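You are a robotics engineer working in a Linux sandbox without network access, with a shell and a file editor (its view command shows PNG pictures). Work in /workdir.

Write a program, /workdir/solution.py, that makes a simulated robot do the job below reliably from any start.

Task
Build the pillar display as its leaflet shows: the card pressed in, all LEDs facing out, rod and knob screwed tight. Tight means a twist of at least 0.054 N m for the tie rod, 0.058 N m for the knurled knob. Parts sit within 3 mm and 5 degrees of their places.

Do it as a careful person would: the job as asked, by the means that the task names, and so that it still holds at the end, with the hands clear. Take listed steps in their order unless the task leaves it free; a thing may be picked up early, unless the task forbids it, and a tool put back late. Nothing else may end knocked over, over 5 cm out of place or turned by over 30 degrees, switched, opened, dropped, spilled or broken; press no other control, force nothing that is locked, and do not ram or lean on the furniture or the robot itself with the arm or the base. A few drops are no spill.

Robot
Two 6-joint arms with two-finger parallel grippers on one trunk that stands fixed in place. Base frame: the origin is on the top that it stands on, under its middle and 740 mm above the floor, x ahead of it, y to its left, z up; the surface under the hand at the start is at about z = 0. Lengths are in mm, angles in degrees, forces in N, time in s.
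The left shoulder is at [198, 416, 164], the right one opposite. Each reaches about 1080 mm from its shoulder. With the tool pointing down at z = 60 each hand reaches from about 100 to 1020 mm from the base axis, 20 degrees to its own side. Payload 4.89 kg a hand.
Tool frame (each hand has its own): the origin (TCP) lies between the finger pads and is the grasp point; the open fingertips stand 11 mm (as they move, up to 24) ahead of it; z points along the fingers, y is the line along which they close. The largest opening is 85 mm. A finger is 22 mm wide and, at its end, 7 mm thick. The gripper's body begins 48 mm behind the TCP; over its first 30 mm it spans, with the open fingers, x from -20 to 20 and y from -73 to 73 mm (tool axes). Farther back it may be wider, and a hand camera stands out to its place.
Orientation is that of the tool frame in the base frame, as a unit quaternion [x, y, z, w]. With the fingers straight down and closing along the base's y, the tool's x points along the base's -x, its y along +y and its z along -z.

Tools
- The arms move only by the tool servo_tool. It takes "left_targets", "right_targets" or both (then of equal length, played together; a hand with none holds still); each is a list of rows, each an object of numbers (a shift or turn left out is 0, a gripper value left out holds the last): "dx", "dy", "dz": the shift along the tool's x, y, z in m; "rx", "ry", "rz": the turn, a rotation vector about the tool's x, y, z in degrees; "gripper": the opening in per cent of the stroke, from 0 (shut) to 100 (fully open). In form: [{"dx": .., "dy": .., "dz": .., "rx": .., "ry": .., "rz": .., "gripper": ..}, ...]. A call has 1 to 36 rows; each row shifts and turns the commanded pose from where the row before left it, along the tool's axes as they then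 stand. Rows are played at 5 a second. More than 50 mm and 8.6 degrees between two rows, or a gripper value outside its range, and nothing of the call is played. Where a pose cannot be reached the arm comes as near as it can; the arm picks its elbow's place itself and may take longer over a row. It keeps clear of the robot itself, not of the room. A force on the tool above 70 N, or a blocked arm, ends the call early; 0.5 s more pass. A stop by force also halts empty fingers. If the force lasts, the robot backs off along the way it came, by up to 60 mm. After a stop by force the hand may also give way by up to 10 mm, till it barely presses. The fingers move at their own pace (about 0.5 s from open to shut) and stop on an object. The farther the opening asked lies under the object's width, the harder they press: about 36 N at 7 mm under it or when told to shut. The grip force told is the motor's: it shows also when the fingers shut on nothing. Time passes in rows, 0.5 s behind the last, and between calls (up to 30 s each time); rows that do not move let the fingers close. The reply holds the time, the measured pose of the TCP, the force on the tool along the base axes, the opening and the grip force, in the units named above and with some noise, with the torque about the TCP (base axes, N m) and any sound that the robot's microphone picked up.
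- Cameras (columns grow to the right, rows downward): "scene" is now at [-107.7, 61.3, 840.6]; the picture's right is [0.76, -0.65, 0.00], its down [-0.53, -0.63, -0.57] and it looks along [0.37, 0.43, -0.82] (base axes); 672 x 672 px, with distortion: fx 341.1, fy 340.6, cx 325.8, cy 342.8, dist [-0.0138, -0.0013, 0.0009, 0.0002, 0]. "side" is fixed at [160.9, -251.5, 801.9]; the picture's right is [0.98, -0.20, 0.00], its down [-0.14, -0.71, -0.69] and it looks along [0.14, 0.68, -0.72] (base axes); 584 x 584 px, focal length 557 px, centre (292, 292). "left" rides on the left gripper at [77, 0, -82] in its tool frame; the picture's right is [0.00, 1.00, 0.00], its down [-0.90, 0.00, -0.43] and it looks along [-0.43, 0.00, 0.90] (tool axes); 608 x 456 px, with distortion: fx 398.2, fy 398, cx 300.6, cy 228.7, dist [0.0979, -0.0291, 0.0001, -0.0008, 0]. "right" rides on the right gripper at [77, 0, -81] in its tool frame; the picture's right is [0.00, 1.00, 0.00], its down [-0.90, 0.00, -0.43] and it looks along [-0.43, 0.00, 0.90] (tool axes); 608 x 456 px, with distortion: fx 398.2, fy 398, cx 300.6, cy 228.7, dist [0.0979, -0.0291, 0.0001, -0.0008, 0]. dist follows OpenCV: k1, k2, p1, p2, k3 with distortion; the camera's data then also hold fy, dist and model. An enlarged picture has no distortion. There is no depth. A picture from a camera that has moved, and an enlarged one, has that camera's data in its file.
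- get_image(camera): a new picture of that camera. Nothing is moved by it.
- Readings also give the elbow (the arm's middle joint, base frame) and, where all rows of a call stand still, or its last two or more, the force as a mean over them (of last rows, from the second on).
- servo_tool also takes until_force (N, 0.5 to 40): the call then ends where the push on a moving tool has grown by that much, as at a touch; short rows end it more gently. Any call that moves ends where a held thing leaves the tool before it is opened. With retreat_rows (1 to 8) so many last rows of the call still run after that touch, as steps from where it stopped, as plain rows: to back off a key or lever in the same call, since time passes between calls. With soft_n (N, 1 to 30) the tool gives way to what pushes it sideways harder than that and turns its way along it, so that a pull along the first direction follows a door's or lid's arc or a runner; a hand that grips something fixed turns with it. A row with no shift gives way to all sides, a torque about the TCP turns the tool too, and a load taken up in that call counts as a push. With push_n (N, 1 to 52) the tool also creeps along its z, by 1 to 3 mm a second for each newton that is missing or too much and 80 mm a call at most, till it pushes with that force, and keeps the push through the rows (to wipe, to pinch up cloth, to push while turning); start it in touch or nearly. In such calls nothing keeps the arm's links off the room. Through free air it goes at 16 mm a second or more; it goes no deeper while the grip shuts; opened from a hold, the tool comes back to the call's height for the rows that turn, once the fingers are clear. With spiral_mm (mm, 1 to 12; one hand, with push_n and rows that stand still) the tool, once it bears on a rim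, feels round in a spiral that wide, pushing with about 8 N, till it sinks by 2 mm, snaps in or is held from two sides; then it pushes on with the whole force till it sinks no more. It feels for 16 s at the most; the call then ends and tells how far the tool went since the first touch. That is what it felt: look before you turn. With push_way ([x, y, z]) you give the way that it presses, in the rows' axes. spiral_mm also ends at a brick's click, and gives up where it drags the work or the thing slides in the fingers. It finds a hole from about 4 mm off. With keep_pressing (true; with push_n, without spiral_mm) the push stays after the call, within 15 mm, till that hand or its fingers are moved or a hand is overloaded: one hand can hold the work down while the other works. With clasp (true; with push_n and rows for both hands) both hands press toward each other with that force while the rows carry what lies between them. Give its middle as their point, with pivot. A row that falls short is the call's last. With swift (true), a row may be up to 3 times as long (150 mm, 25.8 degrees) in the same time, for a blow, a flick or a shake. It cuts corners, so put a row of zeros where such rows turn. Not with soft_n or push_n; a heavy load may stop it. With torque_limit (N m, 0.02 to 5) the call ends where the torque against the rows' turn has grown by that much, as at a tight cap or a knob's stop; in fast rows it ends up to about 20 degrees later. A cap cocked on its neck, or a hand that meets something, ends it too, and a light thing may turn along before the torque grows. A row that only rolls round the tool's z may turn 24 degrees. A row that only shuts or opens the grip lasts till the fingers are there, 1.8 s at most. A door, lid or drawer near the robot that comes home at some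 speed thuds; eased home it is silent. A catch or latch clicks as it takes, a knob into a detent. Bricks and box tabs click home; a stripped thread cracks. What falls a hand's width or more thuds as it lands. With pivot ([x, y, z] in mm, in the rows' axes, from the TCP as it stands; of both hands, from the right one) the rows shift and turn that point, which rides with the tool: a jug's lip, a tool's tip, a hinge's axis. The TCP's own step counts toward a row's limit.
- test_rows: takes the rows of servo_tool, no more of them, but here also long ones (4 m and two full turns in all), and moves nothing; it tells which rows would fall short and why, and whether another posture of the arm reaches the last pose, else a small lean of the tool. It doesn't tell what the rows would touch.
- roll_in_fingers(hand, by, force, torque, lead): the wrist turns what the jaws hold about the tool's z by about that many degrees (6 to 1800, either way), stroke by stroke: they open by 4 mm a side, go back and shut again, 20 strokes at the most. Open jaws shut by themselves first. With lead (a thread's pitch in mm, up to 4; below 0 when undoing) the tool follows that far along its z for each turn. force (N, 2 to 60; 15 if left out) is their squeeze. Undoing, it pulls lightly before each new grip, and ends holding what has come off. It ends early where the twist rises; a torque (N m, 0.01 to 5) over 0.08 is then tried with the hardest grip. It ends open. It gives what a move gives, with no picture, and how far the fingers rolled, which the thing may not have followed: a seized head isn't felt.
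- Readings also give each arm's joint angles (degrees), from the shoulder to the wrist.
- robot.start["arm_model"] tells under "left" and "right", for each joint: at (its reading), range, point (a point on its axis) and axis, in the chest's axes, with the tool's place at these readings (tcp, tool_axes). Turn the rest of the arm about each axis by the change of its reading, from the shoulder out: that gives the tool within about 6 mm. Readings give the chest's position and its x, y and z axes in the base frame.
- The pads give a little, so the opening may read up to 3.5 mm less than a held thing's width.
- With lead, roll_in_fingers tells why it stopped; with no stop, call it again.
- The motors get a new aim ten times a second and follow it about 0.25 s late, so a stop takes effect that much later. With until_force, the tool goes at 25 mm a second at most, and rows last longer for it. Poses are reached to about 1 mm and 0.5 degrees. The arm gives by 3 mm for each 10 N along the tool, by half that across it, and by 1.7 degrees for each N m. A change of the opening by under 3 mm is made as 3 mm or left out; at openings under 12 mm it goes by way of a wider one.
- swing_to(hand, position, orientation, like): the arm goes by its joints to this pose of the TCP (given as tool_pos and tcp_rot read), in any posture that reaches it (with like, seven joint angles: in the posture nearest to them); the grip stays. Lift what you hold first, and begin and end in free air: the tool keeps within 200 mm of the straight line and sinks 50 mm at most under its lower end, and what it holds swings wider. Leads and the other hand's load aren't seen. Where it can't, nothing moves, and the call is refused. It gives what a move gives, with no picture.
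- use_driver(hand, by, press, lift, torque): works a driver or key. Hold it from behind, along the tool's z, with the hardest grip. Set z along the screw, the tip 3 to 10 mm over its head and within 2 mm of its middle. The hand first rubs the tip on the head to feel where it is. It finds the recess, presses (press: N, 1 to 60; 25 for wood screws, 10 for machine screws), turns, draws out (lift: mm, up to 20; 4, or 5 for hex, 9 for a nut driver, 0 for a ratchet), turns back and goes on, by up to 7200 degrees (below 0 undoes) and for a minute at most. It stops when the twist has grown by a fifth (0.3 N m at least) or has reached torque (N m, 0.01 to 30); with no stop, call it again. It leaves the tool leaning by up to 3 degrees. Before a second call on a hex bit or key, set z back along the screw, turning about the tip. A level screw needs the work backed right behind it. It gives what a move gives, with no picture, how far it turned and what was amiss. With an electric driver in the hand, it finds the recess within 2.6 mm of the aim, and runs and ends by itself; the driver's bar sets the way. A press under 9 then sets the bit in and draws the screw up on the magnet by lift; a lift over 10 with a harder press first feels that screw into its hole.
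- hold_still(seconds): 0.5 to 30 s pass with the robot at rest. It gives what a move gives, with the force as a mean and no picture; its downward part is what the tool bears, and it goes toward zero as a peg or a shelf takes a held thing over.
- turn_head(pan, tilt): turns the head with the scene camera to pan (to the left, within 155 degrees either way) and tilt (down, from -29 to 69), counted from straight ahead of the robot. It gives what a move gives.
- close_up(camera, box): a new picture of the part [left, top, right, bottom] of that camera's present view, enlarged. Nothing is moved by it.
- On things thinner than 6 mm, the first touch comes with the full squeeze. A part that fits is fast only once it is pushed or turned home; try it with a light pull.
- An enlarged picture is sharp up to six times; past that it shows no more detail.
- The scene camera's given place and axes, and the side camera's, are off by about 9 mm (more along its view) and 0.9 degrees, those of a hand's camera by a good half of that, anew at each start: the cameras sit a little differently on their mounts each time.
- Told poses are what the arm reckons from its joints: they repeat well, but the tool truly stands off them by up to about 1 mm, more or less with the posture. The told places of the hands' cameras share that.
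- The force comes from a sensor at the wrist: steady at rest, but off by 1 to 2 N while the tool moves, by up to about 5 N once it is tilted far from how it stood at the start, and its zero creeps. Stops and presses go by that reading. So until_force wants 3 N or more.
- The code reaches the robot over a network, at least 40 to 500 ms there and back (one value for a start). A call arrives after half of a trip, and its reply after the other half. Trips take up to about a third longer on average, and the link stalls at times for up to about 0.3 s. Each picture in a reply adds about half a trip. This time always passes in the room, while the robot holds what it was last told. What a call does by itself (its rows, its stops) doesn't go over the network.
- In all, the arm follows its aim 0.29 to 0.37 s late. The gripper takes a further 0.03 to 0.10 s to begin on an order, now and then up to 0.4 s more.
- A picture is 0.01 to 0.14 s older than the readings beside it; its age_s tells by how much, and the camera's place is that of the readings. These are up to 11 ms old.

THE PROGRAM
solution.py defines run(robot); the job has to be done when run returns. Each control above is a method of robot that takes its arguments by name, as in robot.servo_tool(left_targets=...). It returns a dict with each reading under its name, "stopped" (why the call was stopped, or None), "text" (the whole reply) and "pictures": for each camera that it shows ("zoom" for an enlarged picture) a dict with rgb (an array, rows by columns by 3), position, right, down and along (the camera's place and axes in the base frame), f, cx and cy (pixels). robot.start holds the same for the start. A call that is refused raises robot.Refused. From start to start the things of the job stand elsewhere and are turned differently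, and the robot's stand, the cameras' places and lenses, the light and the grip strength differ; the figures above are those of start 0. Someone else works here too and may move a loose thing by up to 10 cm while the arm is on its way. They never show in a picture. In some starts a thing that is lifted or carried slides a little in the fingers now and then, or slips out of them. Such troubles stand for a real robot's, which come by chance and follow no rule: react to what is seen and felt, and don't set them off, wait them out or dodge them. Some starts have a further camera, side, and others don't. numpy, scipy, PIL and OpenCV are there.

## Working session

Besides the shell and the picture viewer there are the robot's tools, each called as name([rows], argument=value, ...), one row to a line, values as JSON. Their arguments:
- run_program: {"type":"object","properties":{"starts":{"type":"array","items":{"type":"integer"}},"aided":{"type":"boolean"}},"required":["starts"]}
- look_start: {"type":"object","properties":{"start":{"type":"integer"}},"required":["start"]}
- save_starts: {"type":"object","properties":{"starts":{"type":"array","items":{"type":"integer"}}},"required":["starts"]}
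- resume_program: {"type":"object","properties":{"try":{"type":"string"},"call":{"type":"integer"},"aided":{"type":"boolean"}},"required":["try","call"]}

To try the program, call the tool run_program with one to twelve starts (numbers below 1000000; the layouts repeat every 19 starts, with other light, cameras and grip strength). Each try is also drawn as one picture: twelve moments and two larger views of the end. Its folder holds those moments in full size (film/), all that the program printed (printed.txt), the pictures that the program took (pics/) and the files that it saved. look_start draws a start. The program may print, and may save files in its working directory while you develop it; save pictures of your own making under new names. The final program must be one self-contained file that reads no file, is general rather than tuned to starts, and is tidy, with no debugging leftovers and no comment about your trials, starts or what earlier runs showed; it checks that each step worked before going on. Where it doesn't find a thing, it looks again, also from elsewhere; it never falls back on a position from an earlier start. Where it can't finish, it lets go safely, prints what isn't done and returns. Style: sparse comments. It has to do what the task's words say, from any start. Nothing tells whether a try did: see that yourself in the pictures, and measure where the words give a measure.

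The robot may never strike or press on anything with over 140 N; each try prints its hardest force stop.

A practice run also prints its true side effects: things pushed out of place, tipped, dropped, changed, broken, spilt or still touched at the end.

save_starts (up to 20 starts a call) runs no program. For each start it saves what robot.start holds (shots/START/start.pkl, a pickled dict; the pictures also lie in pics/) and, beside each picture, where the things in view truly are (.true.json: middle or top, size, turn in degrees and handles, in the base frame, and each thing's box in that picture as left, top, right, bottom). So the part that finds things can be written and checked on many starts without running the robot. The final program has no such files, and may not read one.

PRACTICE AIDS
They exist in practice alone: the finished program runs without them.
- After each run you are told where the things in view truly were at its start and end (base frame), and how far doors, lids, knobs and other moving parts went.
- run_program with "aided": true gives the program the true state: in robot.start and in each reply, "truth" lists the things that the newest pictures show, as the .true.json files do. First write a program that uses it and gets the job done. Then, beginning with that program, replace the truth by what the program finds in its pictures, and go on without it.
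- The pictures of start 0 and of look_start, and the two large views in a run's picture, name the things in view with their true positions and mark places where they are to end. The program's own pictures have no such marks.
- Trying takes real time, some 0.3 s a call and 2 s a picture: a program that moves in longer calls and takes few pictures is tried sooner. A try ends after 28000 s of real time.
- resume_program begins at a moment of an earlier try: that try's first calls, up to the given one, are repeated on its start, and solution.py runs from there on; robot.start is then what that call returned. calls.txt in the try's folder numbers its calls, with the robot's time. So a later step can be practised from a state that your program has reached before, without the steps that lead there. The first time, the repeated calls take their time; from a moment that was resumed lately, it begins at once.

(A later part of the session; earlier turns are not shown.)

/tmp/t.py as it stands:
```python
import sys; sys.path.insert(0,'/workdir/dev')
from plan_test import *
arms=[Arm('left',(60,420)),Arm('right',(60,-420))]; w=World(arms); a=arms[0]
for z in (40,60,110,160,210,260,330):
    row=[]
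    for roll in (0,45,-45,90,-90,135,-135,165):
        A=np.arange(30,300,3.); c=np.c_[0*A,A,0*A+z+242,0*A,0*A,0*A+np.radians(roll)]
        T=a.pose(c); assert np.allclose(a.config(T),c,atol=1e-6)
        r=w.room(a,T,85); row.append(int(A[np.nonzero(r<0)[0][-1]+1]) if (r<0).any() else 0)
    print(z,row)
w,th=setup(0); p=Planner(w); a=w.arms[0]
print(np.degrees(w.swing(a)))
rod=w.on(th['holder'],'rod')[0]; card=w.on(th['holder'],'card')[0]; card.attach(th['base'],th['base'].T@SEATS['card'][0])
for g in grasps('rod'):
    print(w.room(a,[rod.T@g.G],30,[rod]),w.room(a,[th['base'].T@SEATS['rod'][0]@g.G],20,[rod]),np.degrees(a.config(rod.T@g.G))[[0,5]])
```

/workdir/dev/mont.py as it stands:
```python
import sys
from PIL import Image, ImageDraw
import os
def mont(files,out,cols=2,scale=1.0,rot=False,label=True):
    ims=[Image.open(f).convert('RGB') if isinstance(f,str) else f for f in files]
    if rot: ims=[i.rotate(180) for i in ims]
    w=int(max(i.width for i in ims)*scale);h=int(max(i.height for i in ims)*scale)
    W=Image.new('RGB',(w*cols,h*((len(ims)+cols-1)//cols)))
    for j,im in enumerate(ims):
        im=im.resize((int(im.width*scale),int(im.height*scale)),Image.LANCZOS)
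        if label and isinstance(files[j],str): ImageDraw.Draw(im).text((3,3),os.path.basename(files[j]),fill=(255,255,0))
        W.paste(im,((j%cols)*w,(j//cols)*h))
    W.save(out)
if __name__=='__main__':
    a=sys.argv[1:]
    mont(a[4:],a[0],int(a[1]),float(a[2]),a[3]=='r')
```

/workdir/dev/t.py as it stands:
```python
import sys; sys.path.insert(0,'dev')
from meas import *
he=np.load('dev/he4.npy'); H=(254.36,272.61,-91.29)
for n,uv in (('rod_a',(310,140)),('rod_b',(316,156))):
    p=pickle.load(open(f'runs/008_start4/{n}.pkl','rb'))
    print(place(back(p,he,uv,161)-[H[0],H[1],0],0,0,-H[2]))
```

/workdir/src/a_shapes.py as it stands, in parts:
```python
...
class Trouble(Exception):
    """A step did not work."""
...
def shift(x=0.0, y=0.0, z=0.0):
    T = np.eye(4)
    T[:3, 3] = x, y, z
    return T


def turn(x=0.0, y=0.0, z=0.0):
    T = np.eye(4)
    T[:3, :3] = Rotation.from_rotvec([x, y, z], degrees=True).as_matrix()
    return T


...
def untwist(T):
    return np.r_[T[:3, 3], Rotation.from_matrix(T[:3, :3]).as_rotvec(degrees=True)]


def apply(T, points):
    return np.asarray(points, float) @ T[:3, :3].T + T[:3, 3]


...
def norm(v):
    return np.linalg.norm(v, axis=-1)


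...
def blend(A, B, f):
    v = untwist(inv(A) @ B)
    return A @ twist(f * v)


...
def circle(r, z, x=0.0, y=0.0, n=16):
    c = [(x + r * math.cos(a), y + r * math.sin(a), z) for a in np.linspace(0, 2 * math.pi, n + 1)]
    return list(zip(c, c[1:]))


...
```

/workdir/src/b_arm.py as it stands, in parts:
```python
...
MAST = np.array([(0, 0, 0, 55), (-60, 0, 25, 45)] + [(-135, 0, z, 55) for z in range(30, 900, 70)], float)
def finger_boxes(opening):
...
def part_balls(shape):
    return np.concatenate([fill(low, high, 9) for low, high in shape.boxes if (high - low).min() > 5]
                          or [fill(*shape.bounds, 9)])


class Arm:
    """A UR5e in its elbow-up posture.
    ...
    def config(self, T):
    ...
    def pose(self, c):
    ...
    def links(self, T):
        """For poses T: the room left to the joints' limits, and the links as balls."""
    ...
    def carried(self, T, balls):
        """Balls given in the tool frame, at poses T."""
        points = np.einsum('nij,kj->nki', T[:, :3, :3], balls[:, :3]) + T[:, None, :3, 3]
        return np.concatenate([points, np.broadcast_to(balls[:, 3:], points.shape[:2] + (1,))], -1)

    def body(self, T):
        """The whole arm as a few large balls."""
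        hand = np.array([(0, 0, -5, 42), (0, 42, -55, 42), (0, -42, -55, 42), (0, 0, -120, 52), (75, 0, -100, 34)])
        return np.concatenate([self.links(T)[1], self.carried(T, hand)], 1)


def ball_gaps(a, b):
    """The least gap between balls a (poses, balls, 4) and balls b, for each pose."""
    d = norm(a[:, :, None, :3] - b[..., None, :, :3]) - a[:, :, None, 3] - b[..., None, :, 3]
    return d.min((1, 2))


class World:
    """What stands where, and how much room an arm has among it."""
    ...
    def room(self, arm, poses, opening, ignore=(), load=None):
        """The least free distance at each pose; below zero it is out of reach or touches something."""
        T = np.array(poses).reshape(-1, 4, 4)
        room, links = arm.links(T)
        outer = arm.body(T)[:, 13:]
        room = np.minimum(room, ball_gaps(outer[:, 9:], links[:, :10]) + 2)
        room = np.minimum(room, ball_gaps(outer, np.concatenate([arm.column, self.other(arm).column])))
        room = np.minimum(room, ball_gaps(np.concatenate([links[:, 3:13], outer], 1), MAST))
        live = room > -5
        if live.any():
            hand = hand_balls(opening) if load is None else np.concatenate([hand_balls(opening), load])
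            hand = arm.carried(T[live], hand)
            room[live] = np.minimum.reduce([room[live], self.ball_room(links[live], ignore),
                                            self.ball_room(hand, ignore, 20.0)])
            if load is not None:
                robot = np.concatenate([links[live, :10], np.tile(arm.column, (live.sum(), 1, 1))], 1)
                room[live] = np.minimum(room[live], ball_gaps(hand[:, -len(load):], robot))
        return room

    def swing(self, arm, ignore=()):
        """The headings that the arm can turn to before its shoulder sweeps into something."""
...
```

```bash
cd /workdir && python3 - <<'EOF'
import re
s=open('src/b_arm.py').read()
old=s[s.index("    def body(self, T):"):s.index("def ball_gaps")]
new='''    def body(self, T, opening):
        """The wrist and the hand as a few large balls."""
        hand = [(0, 0, -80, 44), (0, 0, -120, 54), (83, 0, -96, 38), (-44, 0, -102, 40)]
        for s in (-1, 1):
            hand += [(0, s * (opening / 2 + 7), 8, 27), (0, s * (opening / 2 + 18), -28, 30),
                     (0, s * (50 + opening / 8), -62, 34)]
        return self.carried(T, np.array(hand))


'''
s=s.replace(old,new).replace('"""The wrist and the hand as a few large balls."""','"""The hand as a few large balls, with the margin that the robot keeps to itself."""')
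old=s[s.index("        outer = arm.body(T)"):s.index("        live = room > -5")]
new='''        whole = np.concatenate([links, arm.body(T, opening)], 1)
        columns = np.concatenate([a.column for a in self.arms])
        room = np.minimum.reduce([room, ball_gaps(whole[:, 22:], links[:, :10]) + 2,
                                  ball_gaps(whole[:, 13:], columns), ball_gaps(whole[:, 3:], MAST)])
'''
s=s.replace(old,new)
open('src/b_arm.py','w').write(s)
EOF
python3 /tmp/t.py | head -7
cat > src/d_view.py <<'EOF'


# ---------------------------------------------------------------- pictures

MOUNT = shift(76.85, 0, -81.6) @ turn(y=-25.4) @ turn(z=90)
HAND_FOCAL, HAND_CENTRE, HAND_SIZE = 398.0, np.array([300.6, 228.7]), np.array([608.0, 456.0])


class View:
    """An undistorted picture with the pose of its camera."""

    def __init__(self, picture, arm=None):
        self.rgb = np.asarray(picture['rgb'], np.float32)
        self.f, self.centre = picture['f'], np.array([picture['cx'], picture['cy']], float)
        self.told = shift(*picture['position'])
        axes = np.array([picture['right'], picture['down'], picture['along']], float).T
        self.told[:3, :3] = Rotation.from_matrix(axes).as_matrix()
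        self.arm, self.screens = arm, []
        if arm is not None:
            self.tool = self.told @ inv(MOUNT)
            self.tool[:3, 3] = arm.T[:3, 3]
            self.told = self.tool @ MOUNT
            self.screens.append((self.tool, finger_boxes(arm.opening) + [[-2], [2]]))

    @property
    def T(self):
        return self.told if self.arm is None else self.told @ self.arm.eye

    def pixels(self, points):
        """The pixels of points given in the camera's frame."""
        return points[..., :2] / np.maximum(points[..., 2:], 1) * self.f + self.centre

    def project(self, points):
        return self.pixels(apply(inv(self.T), points))

    def inside(self, uv, margin=3):
        return ((uv >= margin) & (uv < np.array(self.rgb.shape[1::-1]) - 1 - margin)).all(-1)
EOF
cat > src/f_rig.py <<'EOF'


# ---------------------------------------------------------------- moving

class Dropped(Trouble):
    """The held part has left the fingers."""


def rows_along(start, poses, step, angle=8.0):
    """Rows that lead from start through the poses, none longer than step or angle."""
    rows, last = [], start
    for goal in poses:
        distance, degrees = gap(last, goal)
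        count = max(1, math.ceil(max(distance / step, degrees / angle) - 1e-6))
        for T in [blend(last, goal, (k + 1) / count) for k in range(count)]:
            v = untwist(inv(last) @ T) * (1e-3, 1e-3, 1e-3, 1, 1, 1)
            rows.append(dict(zip(('dx', 'dy', 'dz', 'rx', 'ry', 'rz'), v.tolist())))
            last = T
    return rows


def curve(arm, configs, step=44.0, angle=7.5):
    """Poses along the configs, each about a row from the last."""
    poses = []
    for a, b in zip(configs, configs[1:]):
        fine = arm.pose(np.linspace(a, b, 9))
        need = np.array([gap(p, q) for p, q in zip(fine, fine[1:])]).max(0) * 8 / (step, angle)
        poses += list(arm.pose(np.linspace(a, b, math.ceil(need.max()) + 1))[1:])
    return poses or [arm.pose(configs[-1])]


class Rig:
    """The robot: its calls, and paths that keep clear of what is known."""

    def __init__(self, robot):
        self.robot = robot
        chest = robot.start['chest position']
        self.arms = [Arm(name, np.add(robot.start['arm_model'][name]['point'][0], chest)) for name in ('left', 'right')]
        self.world = World(self.arms)
        self.read(robot.start)
        for arm in self.arms:
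            arm.aim = arm.T

    def read(self, reply):
        self.reply = reply
        for arm in self.arms:
            arm.T = shift(*reply[arm.name + '_tool_pos'])
            arm.T[:3, :3] = Rotation.from_quat(reply[arm.name + '_tcp_rot']).as_matrix()
            arm.opening = float(reply[arm.name + '_gripper_width'])
        return reply

    def force(self, arm):
        return np.array(self.reply.get(arm.name + '_mean force', self.reply[arm.name + '_wrist_force']), float)

    def servo(self, arm, rows, **options):
        return self.read(self.robot.servo_tool(**{arm.name + '_targets': rows}, **options))

    def move(self, arm, poses, step=48.0, angle=8.2, pressing=False, **options):
        """Moves through the poses. True if it got there, False if a touch that was asked for ended it."""
        poses = np.array(poses).reshape(-1, 4, 4)
        rows = rows_along(arm.aim, poses, step, angle) + [{}, {}]
        for first in range(0, len(rows), 36):
            stopped = self.servo(arm, rows[first:first + 36], **options)['stopped']
            short = any('out of reach' in key for key in self.reply)
            if stopped or short:
                arm.aim = arm.T
                self.check_hold(arm)
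                if short or 'as was asked' not in stopped:
                    raise Trouble(f'the {arm.name} arm was stopped: {stopped or "out of reach"}')
                return False
        distance, degrees = gap(poses[-1], arm.T)
        arm.aim = poses[-1] if pressing else blend(poses[-1], arm.T, 0.3 if distance < 2 and degrees < 1 else 1)
        self.check_hold(arm)
        return True

    def check_hold(self, arm):
        if arm.held is not None and arm.opening < arm.held.gripped - 3:
            raise Dropped(f'the {arm.held.kind} left the fingers')

    def grip(self, arm, opening):
        if opening == 0 or abs(opening - arm.opening) > 2:
            self.servo(arm, [{'gripper': min(100.0, opening / 0.852)}])

    def load(self, arm):
        if arm.held is None:
            return None
        balls = part_balls(arm.held.shape)
        return np.c_[apply(arm.held.local, balls[:, :3]), balls[:, 3]]

    def route(self, arm, goal, opening=None):
        """A path to the goal with room to spare, or None."""
        opening, load = opening or arm.opening, self.load(arm)
        start, end = arm.config(arm.aim), arm.config(goal)
        ends = self.world.room(arm, [arm.aim, goal], opening, load=load)
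        if ends[1] < -0.5:
            return None
        best, most = None, -np.inf
        for height in (None, 0, 490, 580, 650, 720):
            configs = [start, end]
            if height is not None:
                tops = [np.r_[c[:2], max(height, start[2], end[2]), c[3:]] for c in (start, end)]
                for top in tops:
                    top[1] = min(top[1], 100 + math.sqrt(740 ** 2 - (top[2] - arm.SHOULDER) ** 2))
                configs = [start] + tops + [end]
            poses = curve(arm, configs)
            dense = np.array(curve(arm, configs, 14, 5))
            room = self.world.room(arm, dense, opening, load=load)
            apart = [norm(dense[:, :3, 3] - T[:3, 3]) for T in (arm.aim, goal)]
            need = np.minimum.reduce([np.full(len(room), 12.0)] + [e - 1 + 0.08 * d for e, d in zip(ends, apart)])
            if (room >= need).all():
                return poses
            if (room >= np.minimum(need, 0)).all() and (room - need).min() > most:
                best, most = poses, (room - need).min()
        return best

    def arm_gap(self, arm, poses, other, others):
        """For each pose of the other arm, its least distance from this arm at any of the poses."""
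        balls = [np.concatenate([a.links(T)[1], a.body(T, 85)], 1)
                 for a, T in ((arm, np.array(poses)), (other, np.array(others)))]
        return ball_gaps(balls[1], balls[0].reshape(-1, 4))

    def clear_way(self, arm, poses):
        """Parks the other arm if it is in the way of these poses."""
        other = self.world.other(arm)
        poses = [arm.T] + list(poses)[::-1][::2]
        if self.arm_gap(arm, poses, other, [other.T])[0] > 30:
            return
        now = other.config(other.T)
        low, high = self.world.swing(other)
        spots = np.array([(h, r, z, 0, 0, 0) for h in np.radians(np.arange(-120, 121, 10)) if low <= h <= high
                          for r in (300, 420, 540, 660) for z in (640, 760)] + [(now[0], 300, 760, 0, 0, 0)])
        parked = other.pose(spots)
        apart = np.array([self.arm_gap(arm, poses, other, [T])[0] for T in parked])
        cost = np.maximum(150 - apart, 0) + 25 * np.abs(spots[:, 0] - now[0]) + np.abs(spots[:, 1] - 420) / 20
        cost[self.world.room(other, parked, 85) < 5] = np.inf
        for k in np.argsort(cost)[:12]:
            path = self.route(other, parked[k]) if cost[k] < np.inf else None
            if path and self.arm_gap(arm, [arm.T], other, path).min() > min(10, self.arm_gap(arm, [arm.T], other, [other.T])[0] - 1):
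                self.move(other, path)
                return

    def travel(self, arm, goal):
        path = self.route(arm, goal)
        if path is None:
            raise Trouble(f'no free path for the {arm.name} arm')
        self.clear_way(arm, path)
        self.move(arm, path)

    def picture(self, arm, points=None, margin=12.0):
        """A picture from the hand, enlarged to the points if there are any."""
        low, size = np.zeros(2), HAND_SIZE
        if points is not None:
            p = apply(inv(arm.T @ MOUNT @ arm.eye), points)
            uv = np.clip(p[:, :2] / np.maximum(p[:, 2:], 30) * HAND_FOCAL + HAND_CENTRE, 0, HAND_SIZE)
            size = HAND_SIZE * np.clip(((np.ptp(uv, axis=0) + 2 * margin) / HAND_SIZE).max(), 0.2, 1)
            low = np.clip((uv.min(0) + uv.max(0) - size) / 2, 0, HAND_SIZE - size)
        edges = np.r_[low, np.minimum(low + size, HAND_SIZE)].round().tolist()
        return View(self.robot.close_up(camera=arm.name, box=edges)['pictures']['zoom'], arm)

    def head_picture(self, pan, tilt):
        self.read(self.robot.turn_head(pan=pan, tilt=tilt))
        return View(self.robot.close_up(camera='scene', box=[0, 0, 672, 672])['pictures']['zoom'])
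EOF
cat > dev/build.py <<'EOF'
import sys,glob
parts=sorted(glob.glob('/workdir/src/*.py'))
s=''.join(open(p).read() for p in parts)
for t in sys.argv[1:]: s+='\n\n'+open(t).read()
open('/workdir/solution.py','w').write(s)
compile(s,'solution.py','exec'); print(len(s.splitlines()),'lines')
EOF
cat > dev/tail_survey.py <<'EOF'
import pickle
def run(robot):
    rig=Rig(robot); out=[]
    def keep(v,tag): out.append(dict(tag=tag,rgb=v.rgb.astype(np.uint8),f=v.f,centre=v.centre,told=v.told,tool=getattr(v,'tool',None),arms=[a.T for a in rig.arms]))
    for arm in rig.arms:
        c=arm.config(arm.T); 
        cs=np.array([(c[0],r,720,0,0,c[5]) for r in np.arange(280,560,20)]); x=arm.pose(cs)[:,0,3]
        c2=cs[np.argmin(np.abs(x-450)+0.3*cs[:,1])]
        W=arm.pose(c2)[:3,3]+242*UP
        arm.perch=shift(*W)
        rig.move(arm,curve(arm,[c,arm.config(arm.perch@DOWN@turn(y=25)@shift(z=242))]))
    for arm in rig.arms: keep(rig.picture(arm),arm.name)
    for pan in (45,-45): keep(rig.head_picture(pan,62),f'head{pan}')
    for arm in rig.arms:
        for side in (-25,25):
            rig.move(arm,curve(arm,[arm.config(arm.aim),arm.config(arm.perch@turn(x=side)@DOWN@turn(y=32)@shift(z=242))]))
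            keep(rig.picture(arm),f'{arm.name}{side}')
    pickle.dump(out,open('survey.pkl','wb'))
EOF
python3 dev/build.py dev/tail_survey.py
```

```text
40 [213, 213, 213, 213, 213, 213, 213, 213]
60 [186, 186, 186, 186, 186, 186, 186, 186]
110 [174, 144, 150, 156, 156, 138, 138, 135]
160 [120, 132, 132, 150, 150, 132, 132, 99]
210 [81, 114, 117, 129, 129, 117, 114, 93]
260 [51, 51, 51, 57, 57, 51, 51, 51]
330 [51, 51, 51, 51, 51, 51, 51, 51]
682 lines
```

run_program(starts=[19,20,30])

```text
start 19: the program crashed; ended at 19 s after 15 calls; force stops 0; side effects: none; picture: runs/024_start19/film.png
truly, at the start (base frame, mm): pillar base middle [269.0, 458.0, 21.0], turned 47.0 degrees; corner post middle [273.0, 703.0, 75.0], turned -74.0 degrees; corner post middle [288.0, 650.0, 75.0], turned -74.0 degrees; corner post middle [335.0, 721.0, 75.0], turned -74.0 degrees; corner post middle [350.0, 668.0, 75.0], turned -74.0 degrees; narrow led module middle [289.0, 300.0, 64.0], turned -90.0 degrees; narrow led module middle [343.0, 300.0, 64.0], turned -90.0 degrees; narrow led module middle [397.0, 300.0, 64.0], turned -90.0 degrees; narrow led module middle [451.0, 300.0, 64.0], turned -90.0 degrees; pillar cap middle [218.0, 150.0, 13.0], turned -179.0 degrees; player card middle [365.0, 615.0, 34.0], turned -74.0 degrees; tie rod middle [300.0, 598.0, 83.0], turned -74.0 degrees; knurled knob middle [321.0, 165.0, 9.0], turned -33.0 degrees; magnet foot middle [312.0, -14.0, 18.0], turned -90.0 degrees; side lock middle [409.0, -38.0, 16.0], turned -90.0 degrees; carrying handle middle [471.0, -70.0, 26.0], turned -90.0 degrees
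truly, at the end (base frame, mm): pillar base middle [269.0, 458.0, 21.0], turned 47.0 degrees; corner post middle [273.0, 703.0, 75.0], turned -74.0 degrees; corner post middle [288.0, 650.0, 75.0], turned -74.0 degrees; corner post middle [335.0, 721.0, 75.0], turned -74.0 degrees; corner post middle [350.0, 668.0, 75.0], turned -74.0 degrees; narrow led module middle [289.0, 300.0, 64.0], turned -90.0 degrees; narrow led module middle [343.0, 300.0, 64.0], turned -90.0 degrees; narrow led module middle [397.0, 300.0, 64.0], turned -90.0 degrees; narrow led module middle [451.0, 300.0, 64.0], turned -90.0 degrees; pillar cap middle [218.0, 150.0, 13.0], turned -179.0 degrees; player card middle [365.0, 615.0, 34.0], turned -74.0 degrees; tie rod middle [300.0, 598.0, 83.0], turned -74.0 degrees; knurled knob middle [321.0, 165.0, 9.0], turned -33.0 degrees
Traceback (most recent call last):
  File "solution.py", line 680, in run
    rig.move(arm,curve(arm,[arm.config(arm.aim),arm.config(arm.perch@turn(x=side)@DOWN@turn(y=32)@shift(z=242))]))
    ~~~~~~~~^^^^^^^^^^^^^^^^^^^^^^^^^^^^^^^^^^^^^^^^^^^^^^^^^^^^^^^^^^^^^^^^^^^^^^^^^^^^^^^^^^^^^^^^^^^^^^^^^^^^^^
  File "solution.py", line 569, in move
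    raise Trouble(f'the {arm.name} arm was stopped: {stopped or "out of reach"}')
<run_path>.Trouble: the right arm was stopped: out of reach

start 20: the program ran to its end; ended at 23 s after 16 calls; force stops 0; side effects: none; picture: runs/024_start20/film.png
truly, at the start (base frame, mm): pillar base middle [257.0, -7.0, 21.0], turned -76.0 degrees; corner post middle [175.0, 256.0, 75.0], turned -71.0 degrees; corner post middle [194.0, 205.0, 75.0], turned -71.0 degrees; corner post middle [236.0, 278.0, 75.0], turned -71.0 degrees; corner post middle [254.0, 226.0, 75.0], turned -71.0 degrees; narrow led module middle [242.0, -229.0, 64.0], turned -88.0 degrees; narrow led module middle [296.0, -227.0, 64.0], turned -88.0 degrees; narrow led module middle [350.0, -225.0, 64.0], turned -88.0 degrees; narrow led module middle [404.0, -223.0, 64.0], turned -88.0 degrees; pillar cap middle [208.0, -375.0, 13.0], turned -81.0 degrees; player card middle [273.0, 174.0, 34.0], turned -71.0 degrees; tie rod middle [209.0, 154.0, 83.0], turned -71.0 degrees; knurled knob middle [120.0, -109.0, 9.0], turned 37.0 degrees; pillar leaflet middle [562.0, 93.0, 133.0], turned -87.0 degrees; carrying handle middle [421.0, -570.0, 26.0], turned -90.0 degrees; lock holder middle [385.0, -570.0, 7.0], turned -90.0 degrees
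truly, at the end (base frame, mm): pillar base middle [257.0, -7.0, 21.0], turned -76.0 degrees; corner post middle [175.0, 256.0, 75.0], turned -71.0 degrees; corner post middle [194.0, 205.0, 75.0], turned -71.0 degrees; corner post middle [236.0, 278.0, 75.0], turned -71.0 degrees; corner post middle [254.0, 226.0, 75.0], turned -71.0 degrees; narrow led module middle [242.0, -229.0, 64.0], turned -88.0 degrees; narrow led module middle [296.0, -227.0, 64.0], turned -88.0 degrees; narrow led module middle [350.0, -225.0, 64.0], turned -88.0 degrees; narrow led module middle [404.0, -223.0, 64.0], turned -88.0 degrees; pillar cap middle [208.0, -375.0, 13.0], turned -81.0 degrees; player card middle [273.0, 174.0, 34.0], turned -71.0 degrees; tie rod middle [209.0, 154.0, 83.0], turned -71.0 degrees; knurled knob middle [120.0, -109.0, 9.0], turned 37.0 degrees

start 30: the program ran to its end; ended at 19 s after 16 calls; force stops 0; side effects: none; picture: runs/024_start30/film.png
truly, at the start (base frame, mm): pillar base middle [299.0, 527.0, 21.0], turned 90.0 degrees; corner post middle [291.0, 751.0, 75.0], turned -93.0 degrees; corner post middle [288.0, 696.0, 75.0], turned -93.0 degrees; corner post middle [355.0, 748.0, 75.0], turned -93.0 degrees; corner post middle [352.0, 693.0, 75.0], turned -93.0 degrees; narrow led module middle [232.0, 381.0, 64.0], turned -98.0 degrees; narrow led module middle [285.0, 374.0, 64.0], turned -98.0 degrees; narrow led module middle [339.0, 366.0, 64.0], turned -98.0 degrees; narrow led module middle [392.0, 359.0, 64.0], turned -98.0 degrees; pillar cap middle [97.0, 219.0, 13.0], turned -119.0 degrees; player card middle [349.0, 638.0, 34.0], turned -93.0 degrees; tie rod middle [282.0, 643.0, 83.0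], turned -93.0 degrees; knurled knob middle [406.0, 491.0, 9.0], turned -46.0 degrees; carrying handle middle [421.0, -20.0, 26.0], turned -90.0 degrees; side lock middle [359.0, 12.0, 16.0], turned -90.0 degrees; lock holder middle [385.0, -20.0, 7.0], turned -90.0 degrees
truly, at the end (base frame, mm): pillar base middle [299.0, 527.0, 21.0], turned 90.0 degrees; corner post middle [291.0, 751.0, 75.0], turned -93.0 degrees; corner post middle [288.0, 696.0, 75.0], turned -93.0 degrees; corner post middle [355.0, 748.0, 75.0], turned -93.0 degrees; corner post middle [352.0, 693.0, 75.0], turned -93.0 degrees; narrow led module middle [232.0, 381.0, 64.0], turned -98.0 degrees; narrow led module middle [285.0, 374.0, 64.0], turned -98.0 degrees; narrow led module middle [339.0, 366.0, 64.0], turned -98.0 degrees; narrow led module middle [392.0, 359.0, 64.0], turned -98.0 degrees; pillar cap middle [97.0, 219.0, 13.0], turned -119.0 degrees; player card middle [349.0, 638.0, 34.0], turned -93.0 degrees; tie rod middle [282.0, 643.0, 83.0], turned -93.0 degrees; knurled knob middle [406.0, 491.0, 9.0], turned -46.0 degrees
```

```bash
cd /workdir && python3 - <<'EOF'
import pickle,sys; sys.path.insert(0,'dev')
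from mont import mont
from PIL import Image
ims=[]
for s in (20,30):
    for v in pickle.load(open(f'runs/024_start{s}/survey.pkl','rb')): ims.append(Image.fromarray(v['rgb']).resize((608,456)))
mont(ims,'/tmp/m.png',4,0.66)
EOF
```

```text
(no output)
```

View /tmp/m.png

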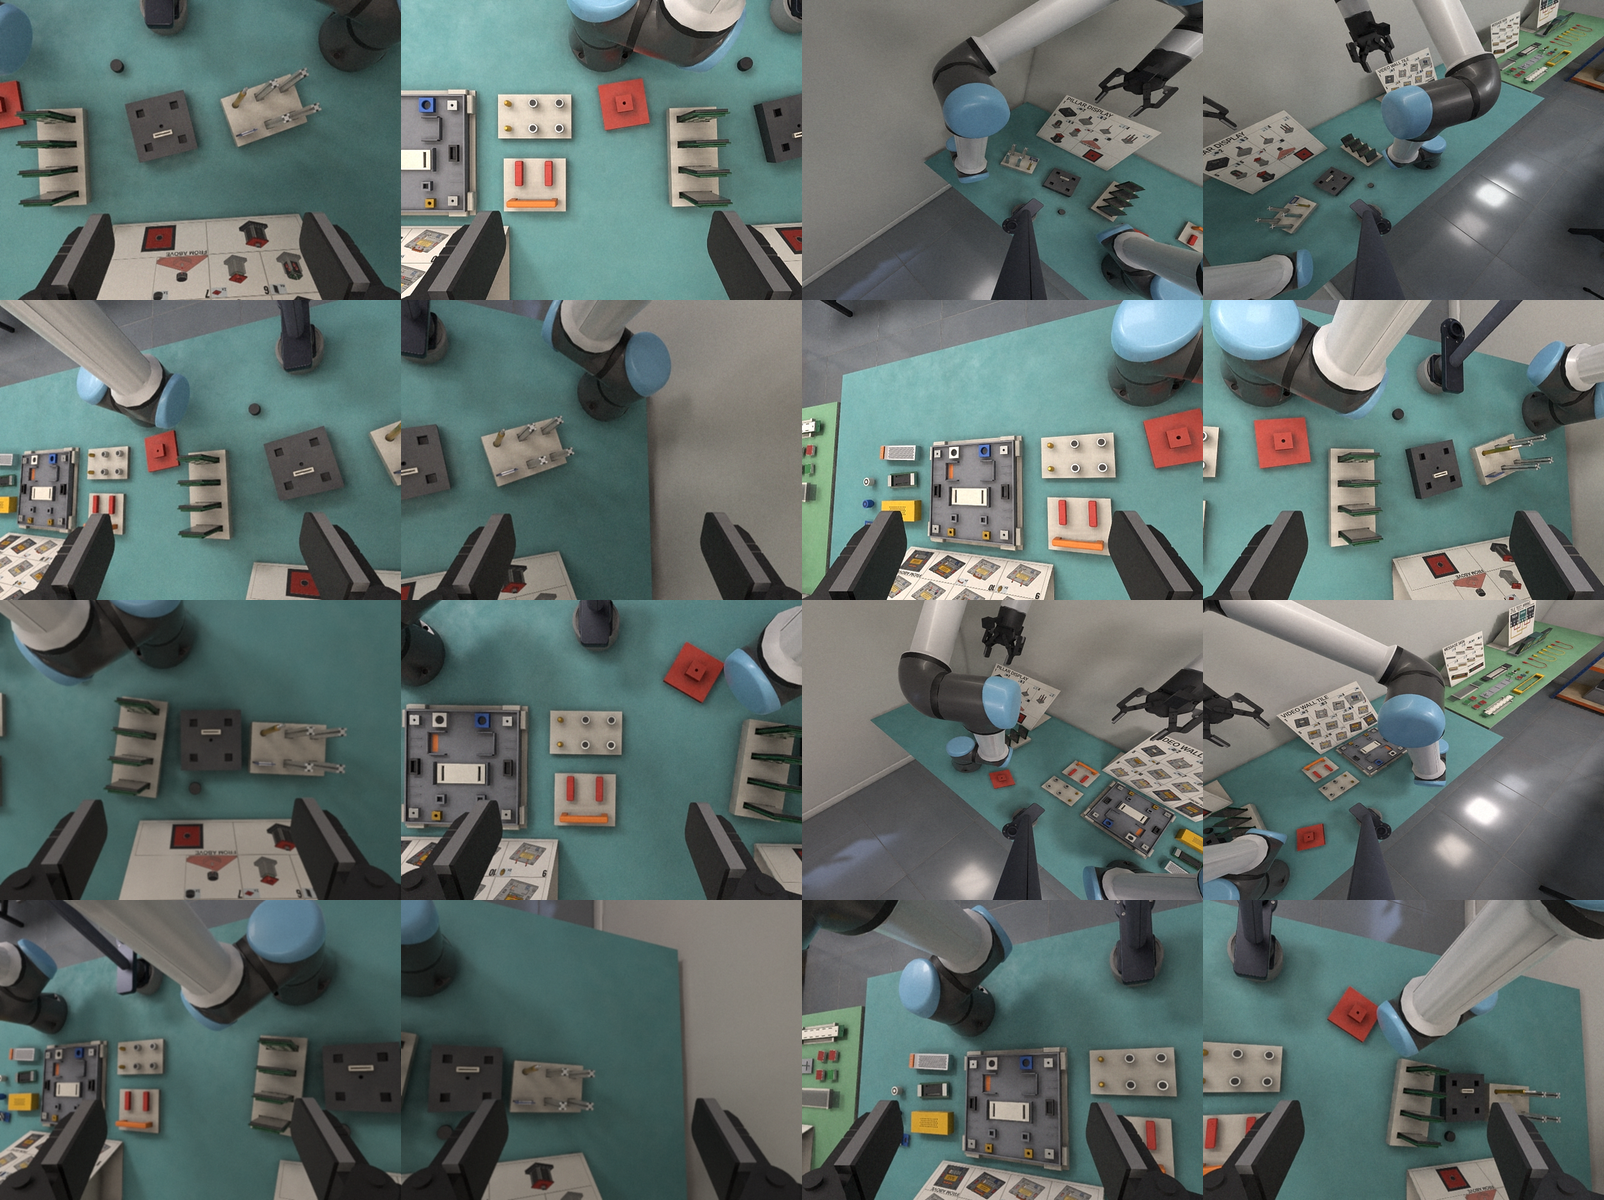

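```bash
cd /workdir && cat > dev/lib.py <<'EOF'
import sys,glob,pickle,time; sys.path.insert(0,'/workdir/dev')
exec(compile(''.join(open(p).read() for p in sorted(glob.glob('/workdir/src/*.py'))),'src','exec'))
from PIL import Image
from mont import mont
np.set_printoptions(precision=2,suppress=True,linewidth=170)
def view(d,eye=None):
    v=View.__new__(View); v.rgb=d['rgb'].astype(np.float32); v.f=d['f']; v.centre=d['centre']; v.told=d['told']; v.arm=None; v.screens=d.get('screens',[]); v.tag=d['tag']; v.d=d
    if d.get('tool') is not None:
        v.tool=d['tool']; v.arm=Arm('left',(60,420)); v.arm.eye=d.get('eye',np.eye(4)) if eye is None else eye
        if not v.screens: v.screens=[(v.tool,finger_boxes(85)+[[-2],[2]])]
    return v
def lines(v,E,img=None,col=(255,255,0),s=1,gain=1.3):
    im=cv2.resize(np.clip(v.rgb*gain,0,255).astype(np.uint8),None,fx=s,fy=s,interpolation=cv2.INTER_CUBIC) if img is None else img
    for a,b in np.clip((v.project(np.array(E,float).reshape(-1,3)).reshape(-1,2,2)+0.5)*s-0.5,-5000,5000):
        cv2.line(im,tuple((a*16).astype(int)),tuple((b*16).astype(int)),col,1,cv2.LINE_AA,4)
    return im
EOF
python3 - <<'EOF'
import sys; sys.path.insert(0,'/workdir/dev')
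from lib import *
ims=[]
for s,k in ((20,7),(30,4),(20,4),(30,7)):
    v=view(pickle.load(open(f'runs/024_start{s}/survey.pkl','rb'))[k])
    im=lines(v,[((-160,0,0),(-160,0,500))]); lines(v,[((-120,0,0),(-120,0,500))],im,(255,0,0)); lines(v,circle(60,0),im,(255,0,255))
    u=v.project([-60,0,100]).astype(int); x=np.clip(u[0]-150,0,308); ims.append(Image.fromarray(im[:220,x:x+300]))
mont(ims,'/tmp/m.png',4,1.3)
EOF
sed -i 's/^            rig.move(arm,curve(arm,\[arm.config(arm.aim),\(.*\)\]))$/            try: rig.move(arm,curve(arm,[arm.config(arm.aim),\1]))\n            except Trouble as e: print(e,[v for k,v in rig.reply.items() if "reach" in k])/' dev/tail_survey.py; python3 dev/build.py dev/tail_survey.py
```

```text
683 lines
```

View /tmp/m.png

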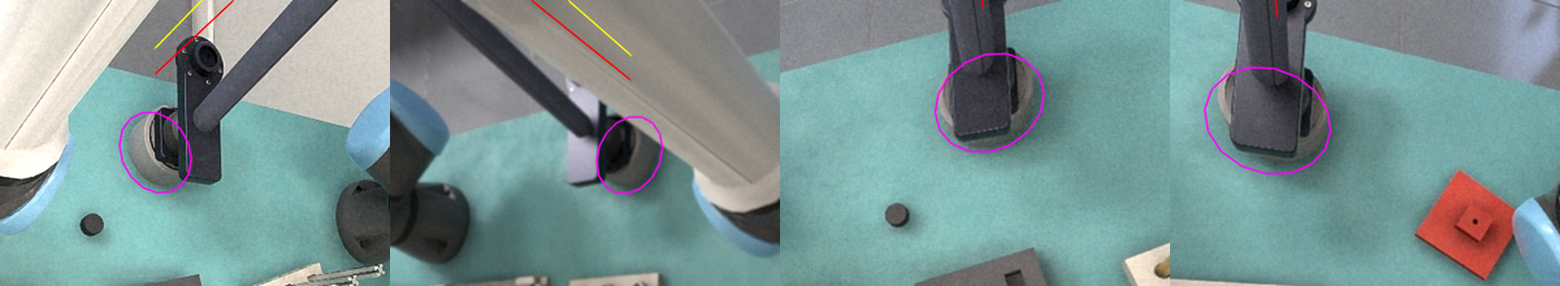

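```bash
cd /workdir && python3 - <<'EOF'
import sys; sys.path.insert(0,'/workdir/dev')
from lib import *
for (s,k),pts in (((20,7),[(205,118),(260,58),(318,2),(201,182),(203,55)]),((30,4),[(585-390,120),(465-390,5),(585-390,182)])):
    v=view(pickle.load(open(f'runs/024_start{s}/survey.pkl','rb'))[k])
    u=v.project([-60,0,100]).astype(int); x=np.clip(u[0]-150,0,308)
    for p in pts:
        uv=np.array(p)/1.3+[x,0]; d=v.T[:3,:3]@np.r_[(uv-v.centre)/v.f,1]; o=v.T[:3,3]; print(s,o-d*o[1]/d[1])
EOF
```

```text
20 [ -0.76   0.   118.03]
20 [-25.89   0.   217.93]
20 [-38.95   0.   297.71]
20 [ 77.78   0.   106.69]
20 [-84.38   0.   117.05]
30 [-12.89   0.    97.78]
30 [-57.64   0.   286.43]
30 [71.98  0.   93.5 ]
```

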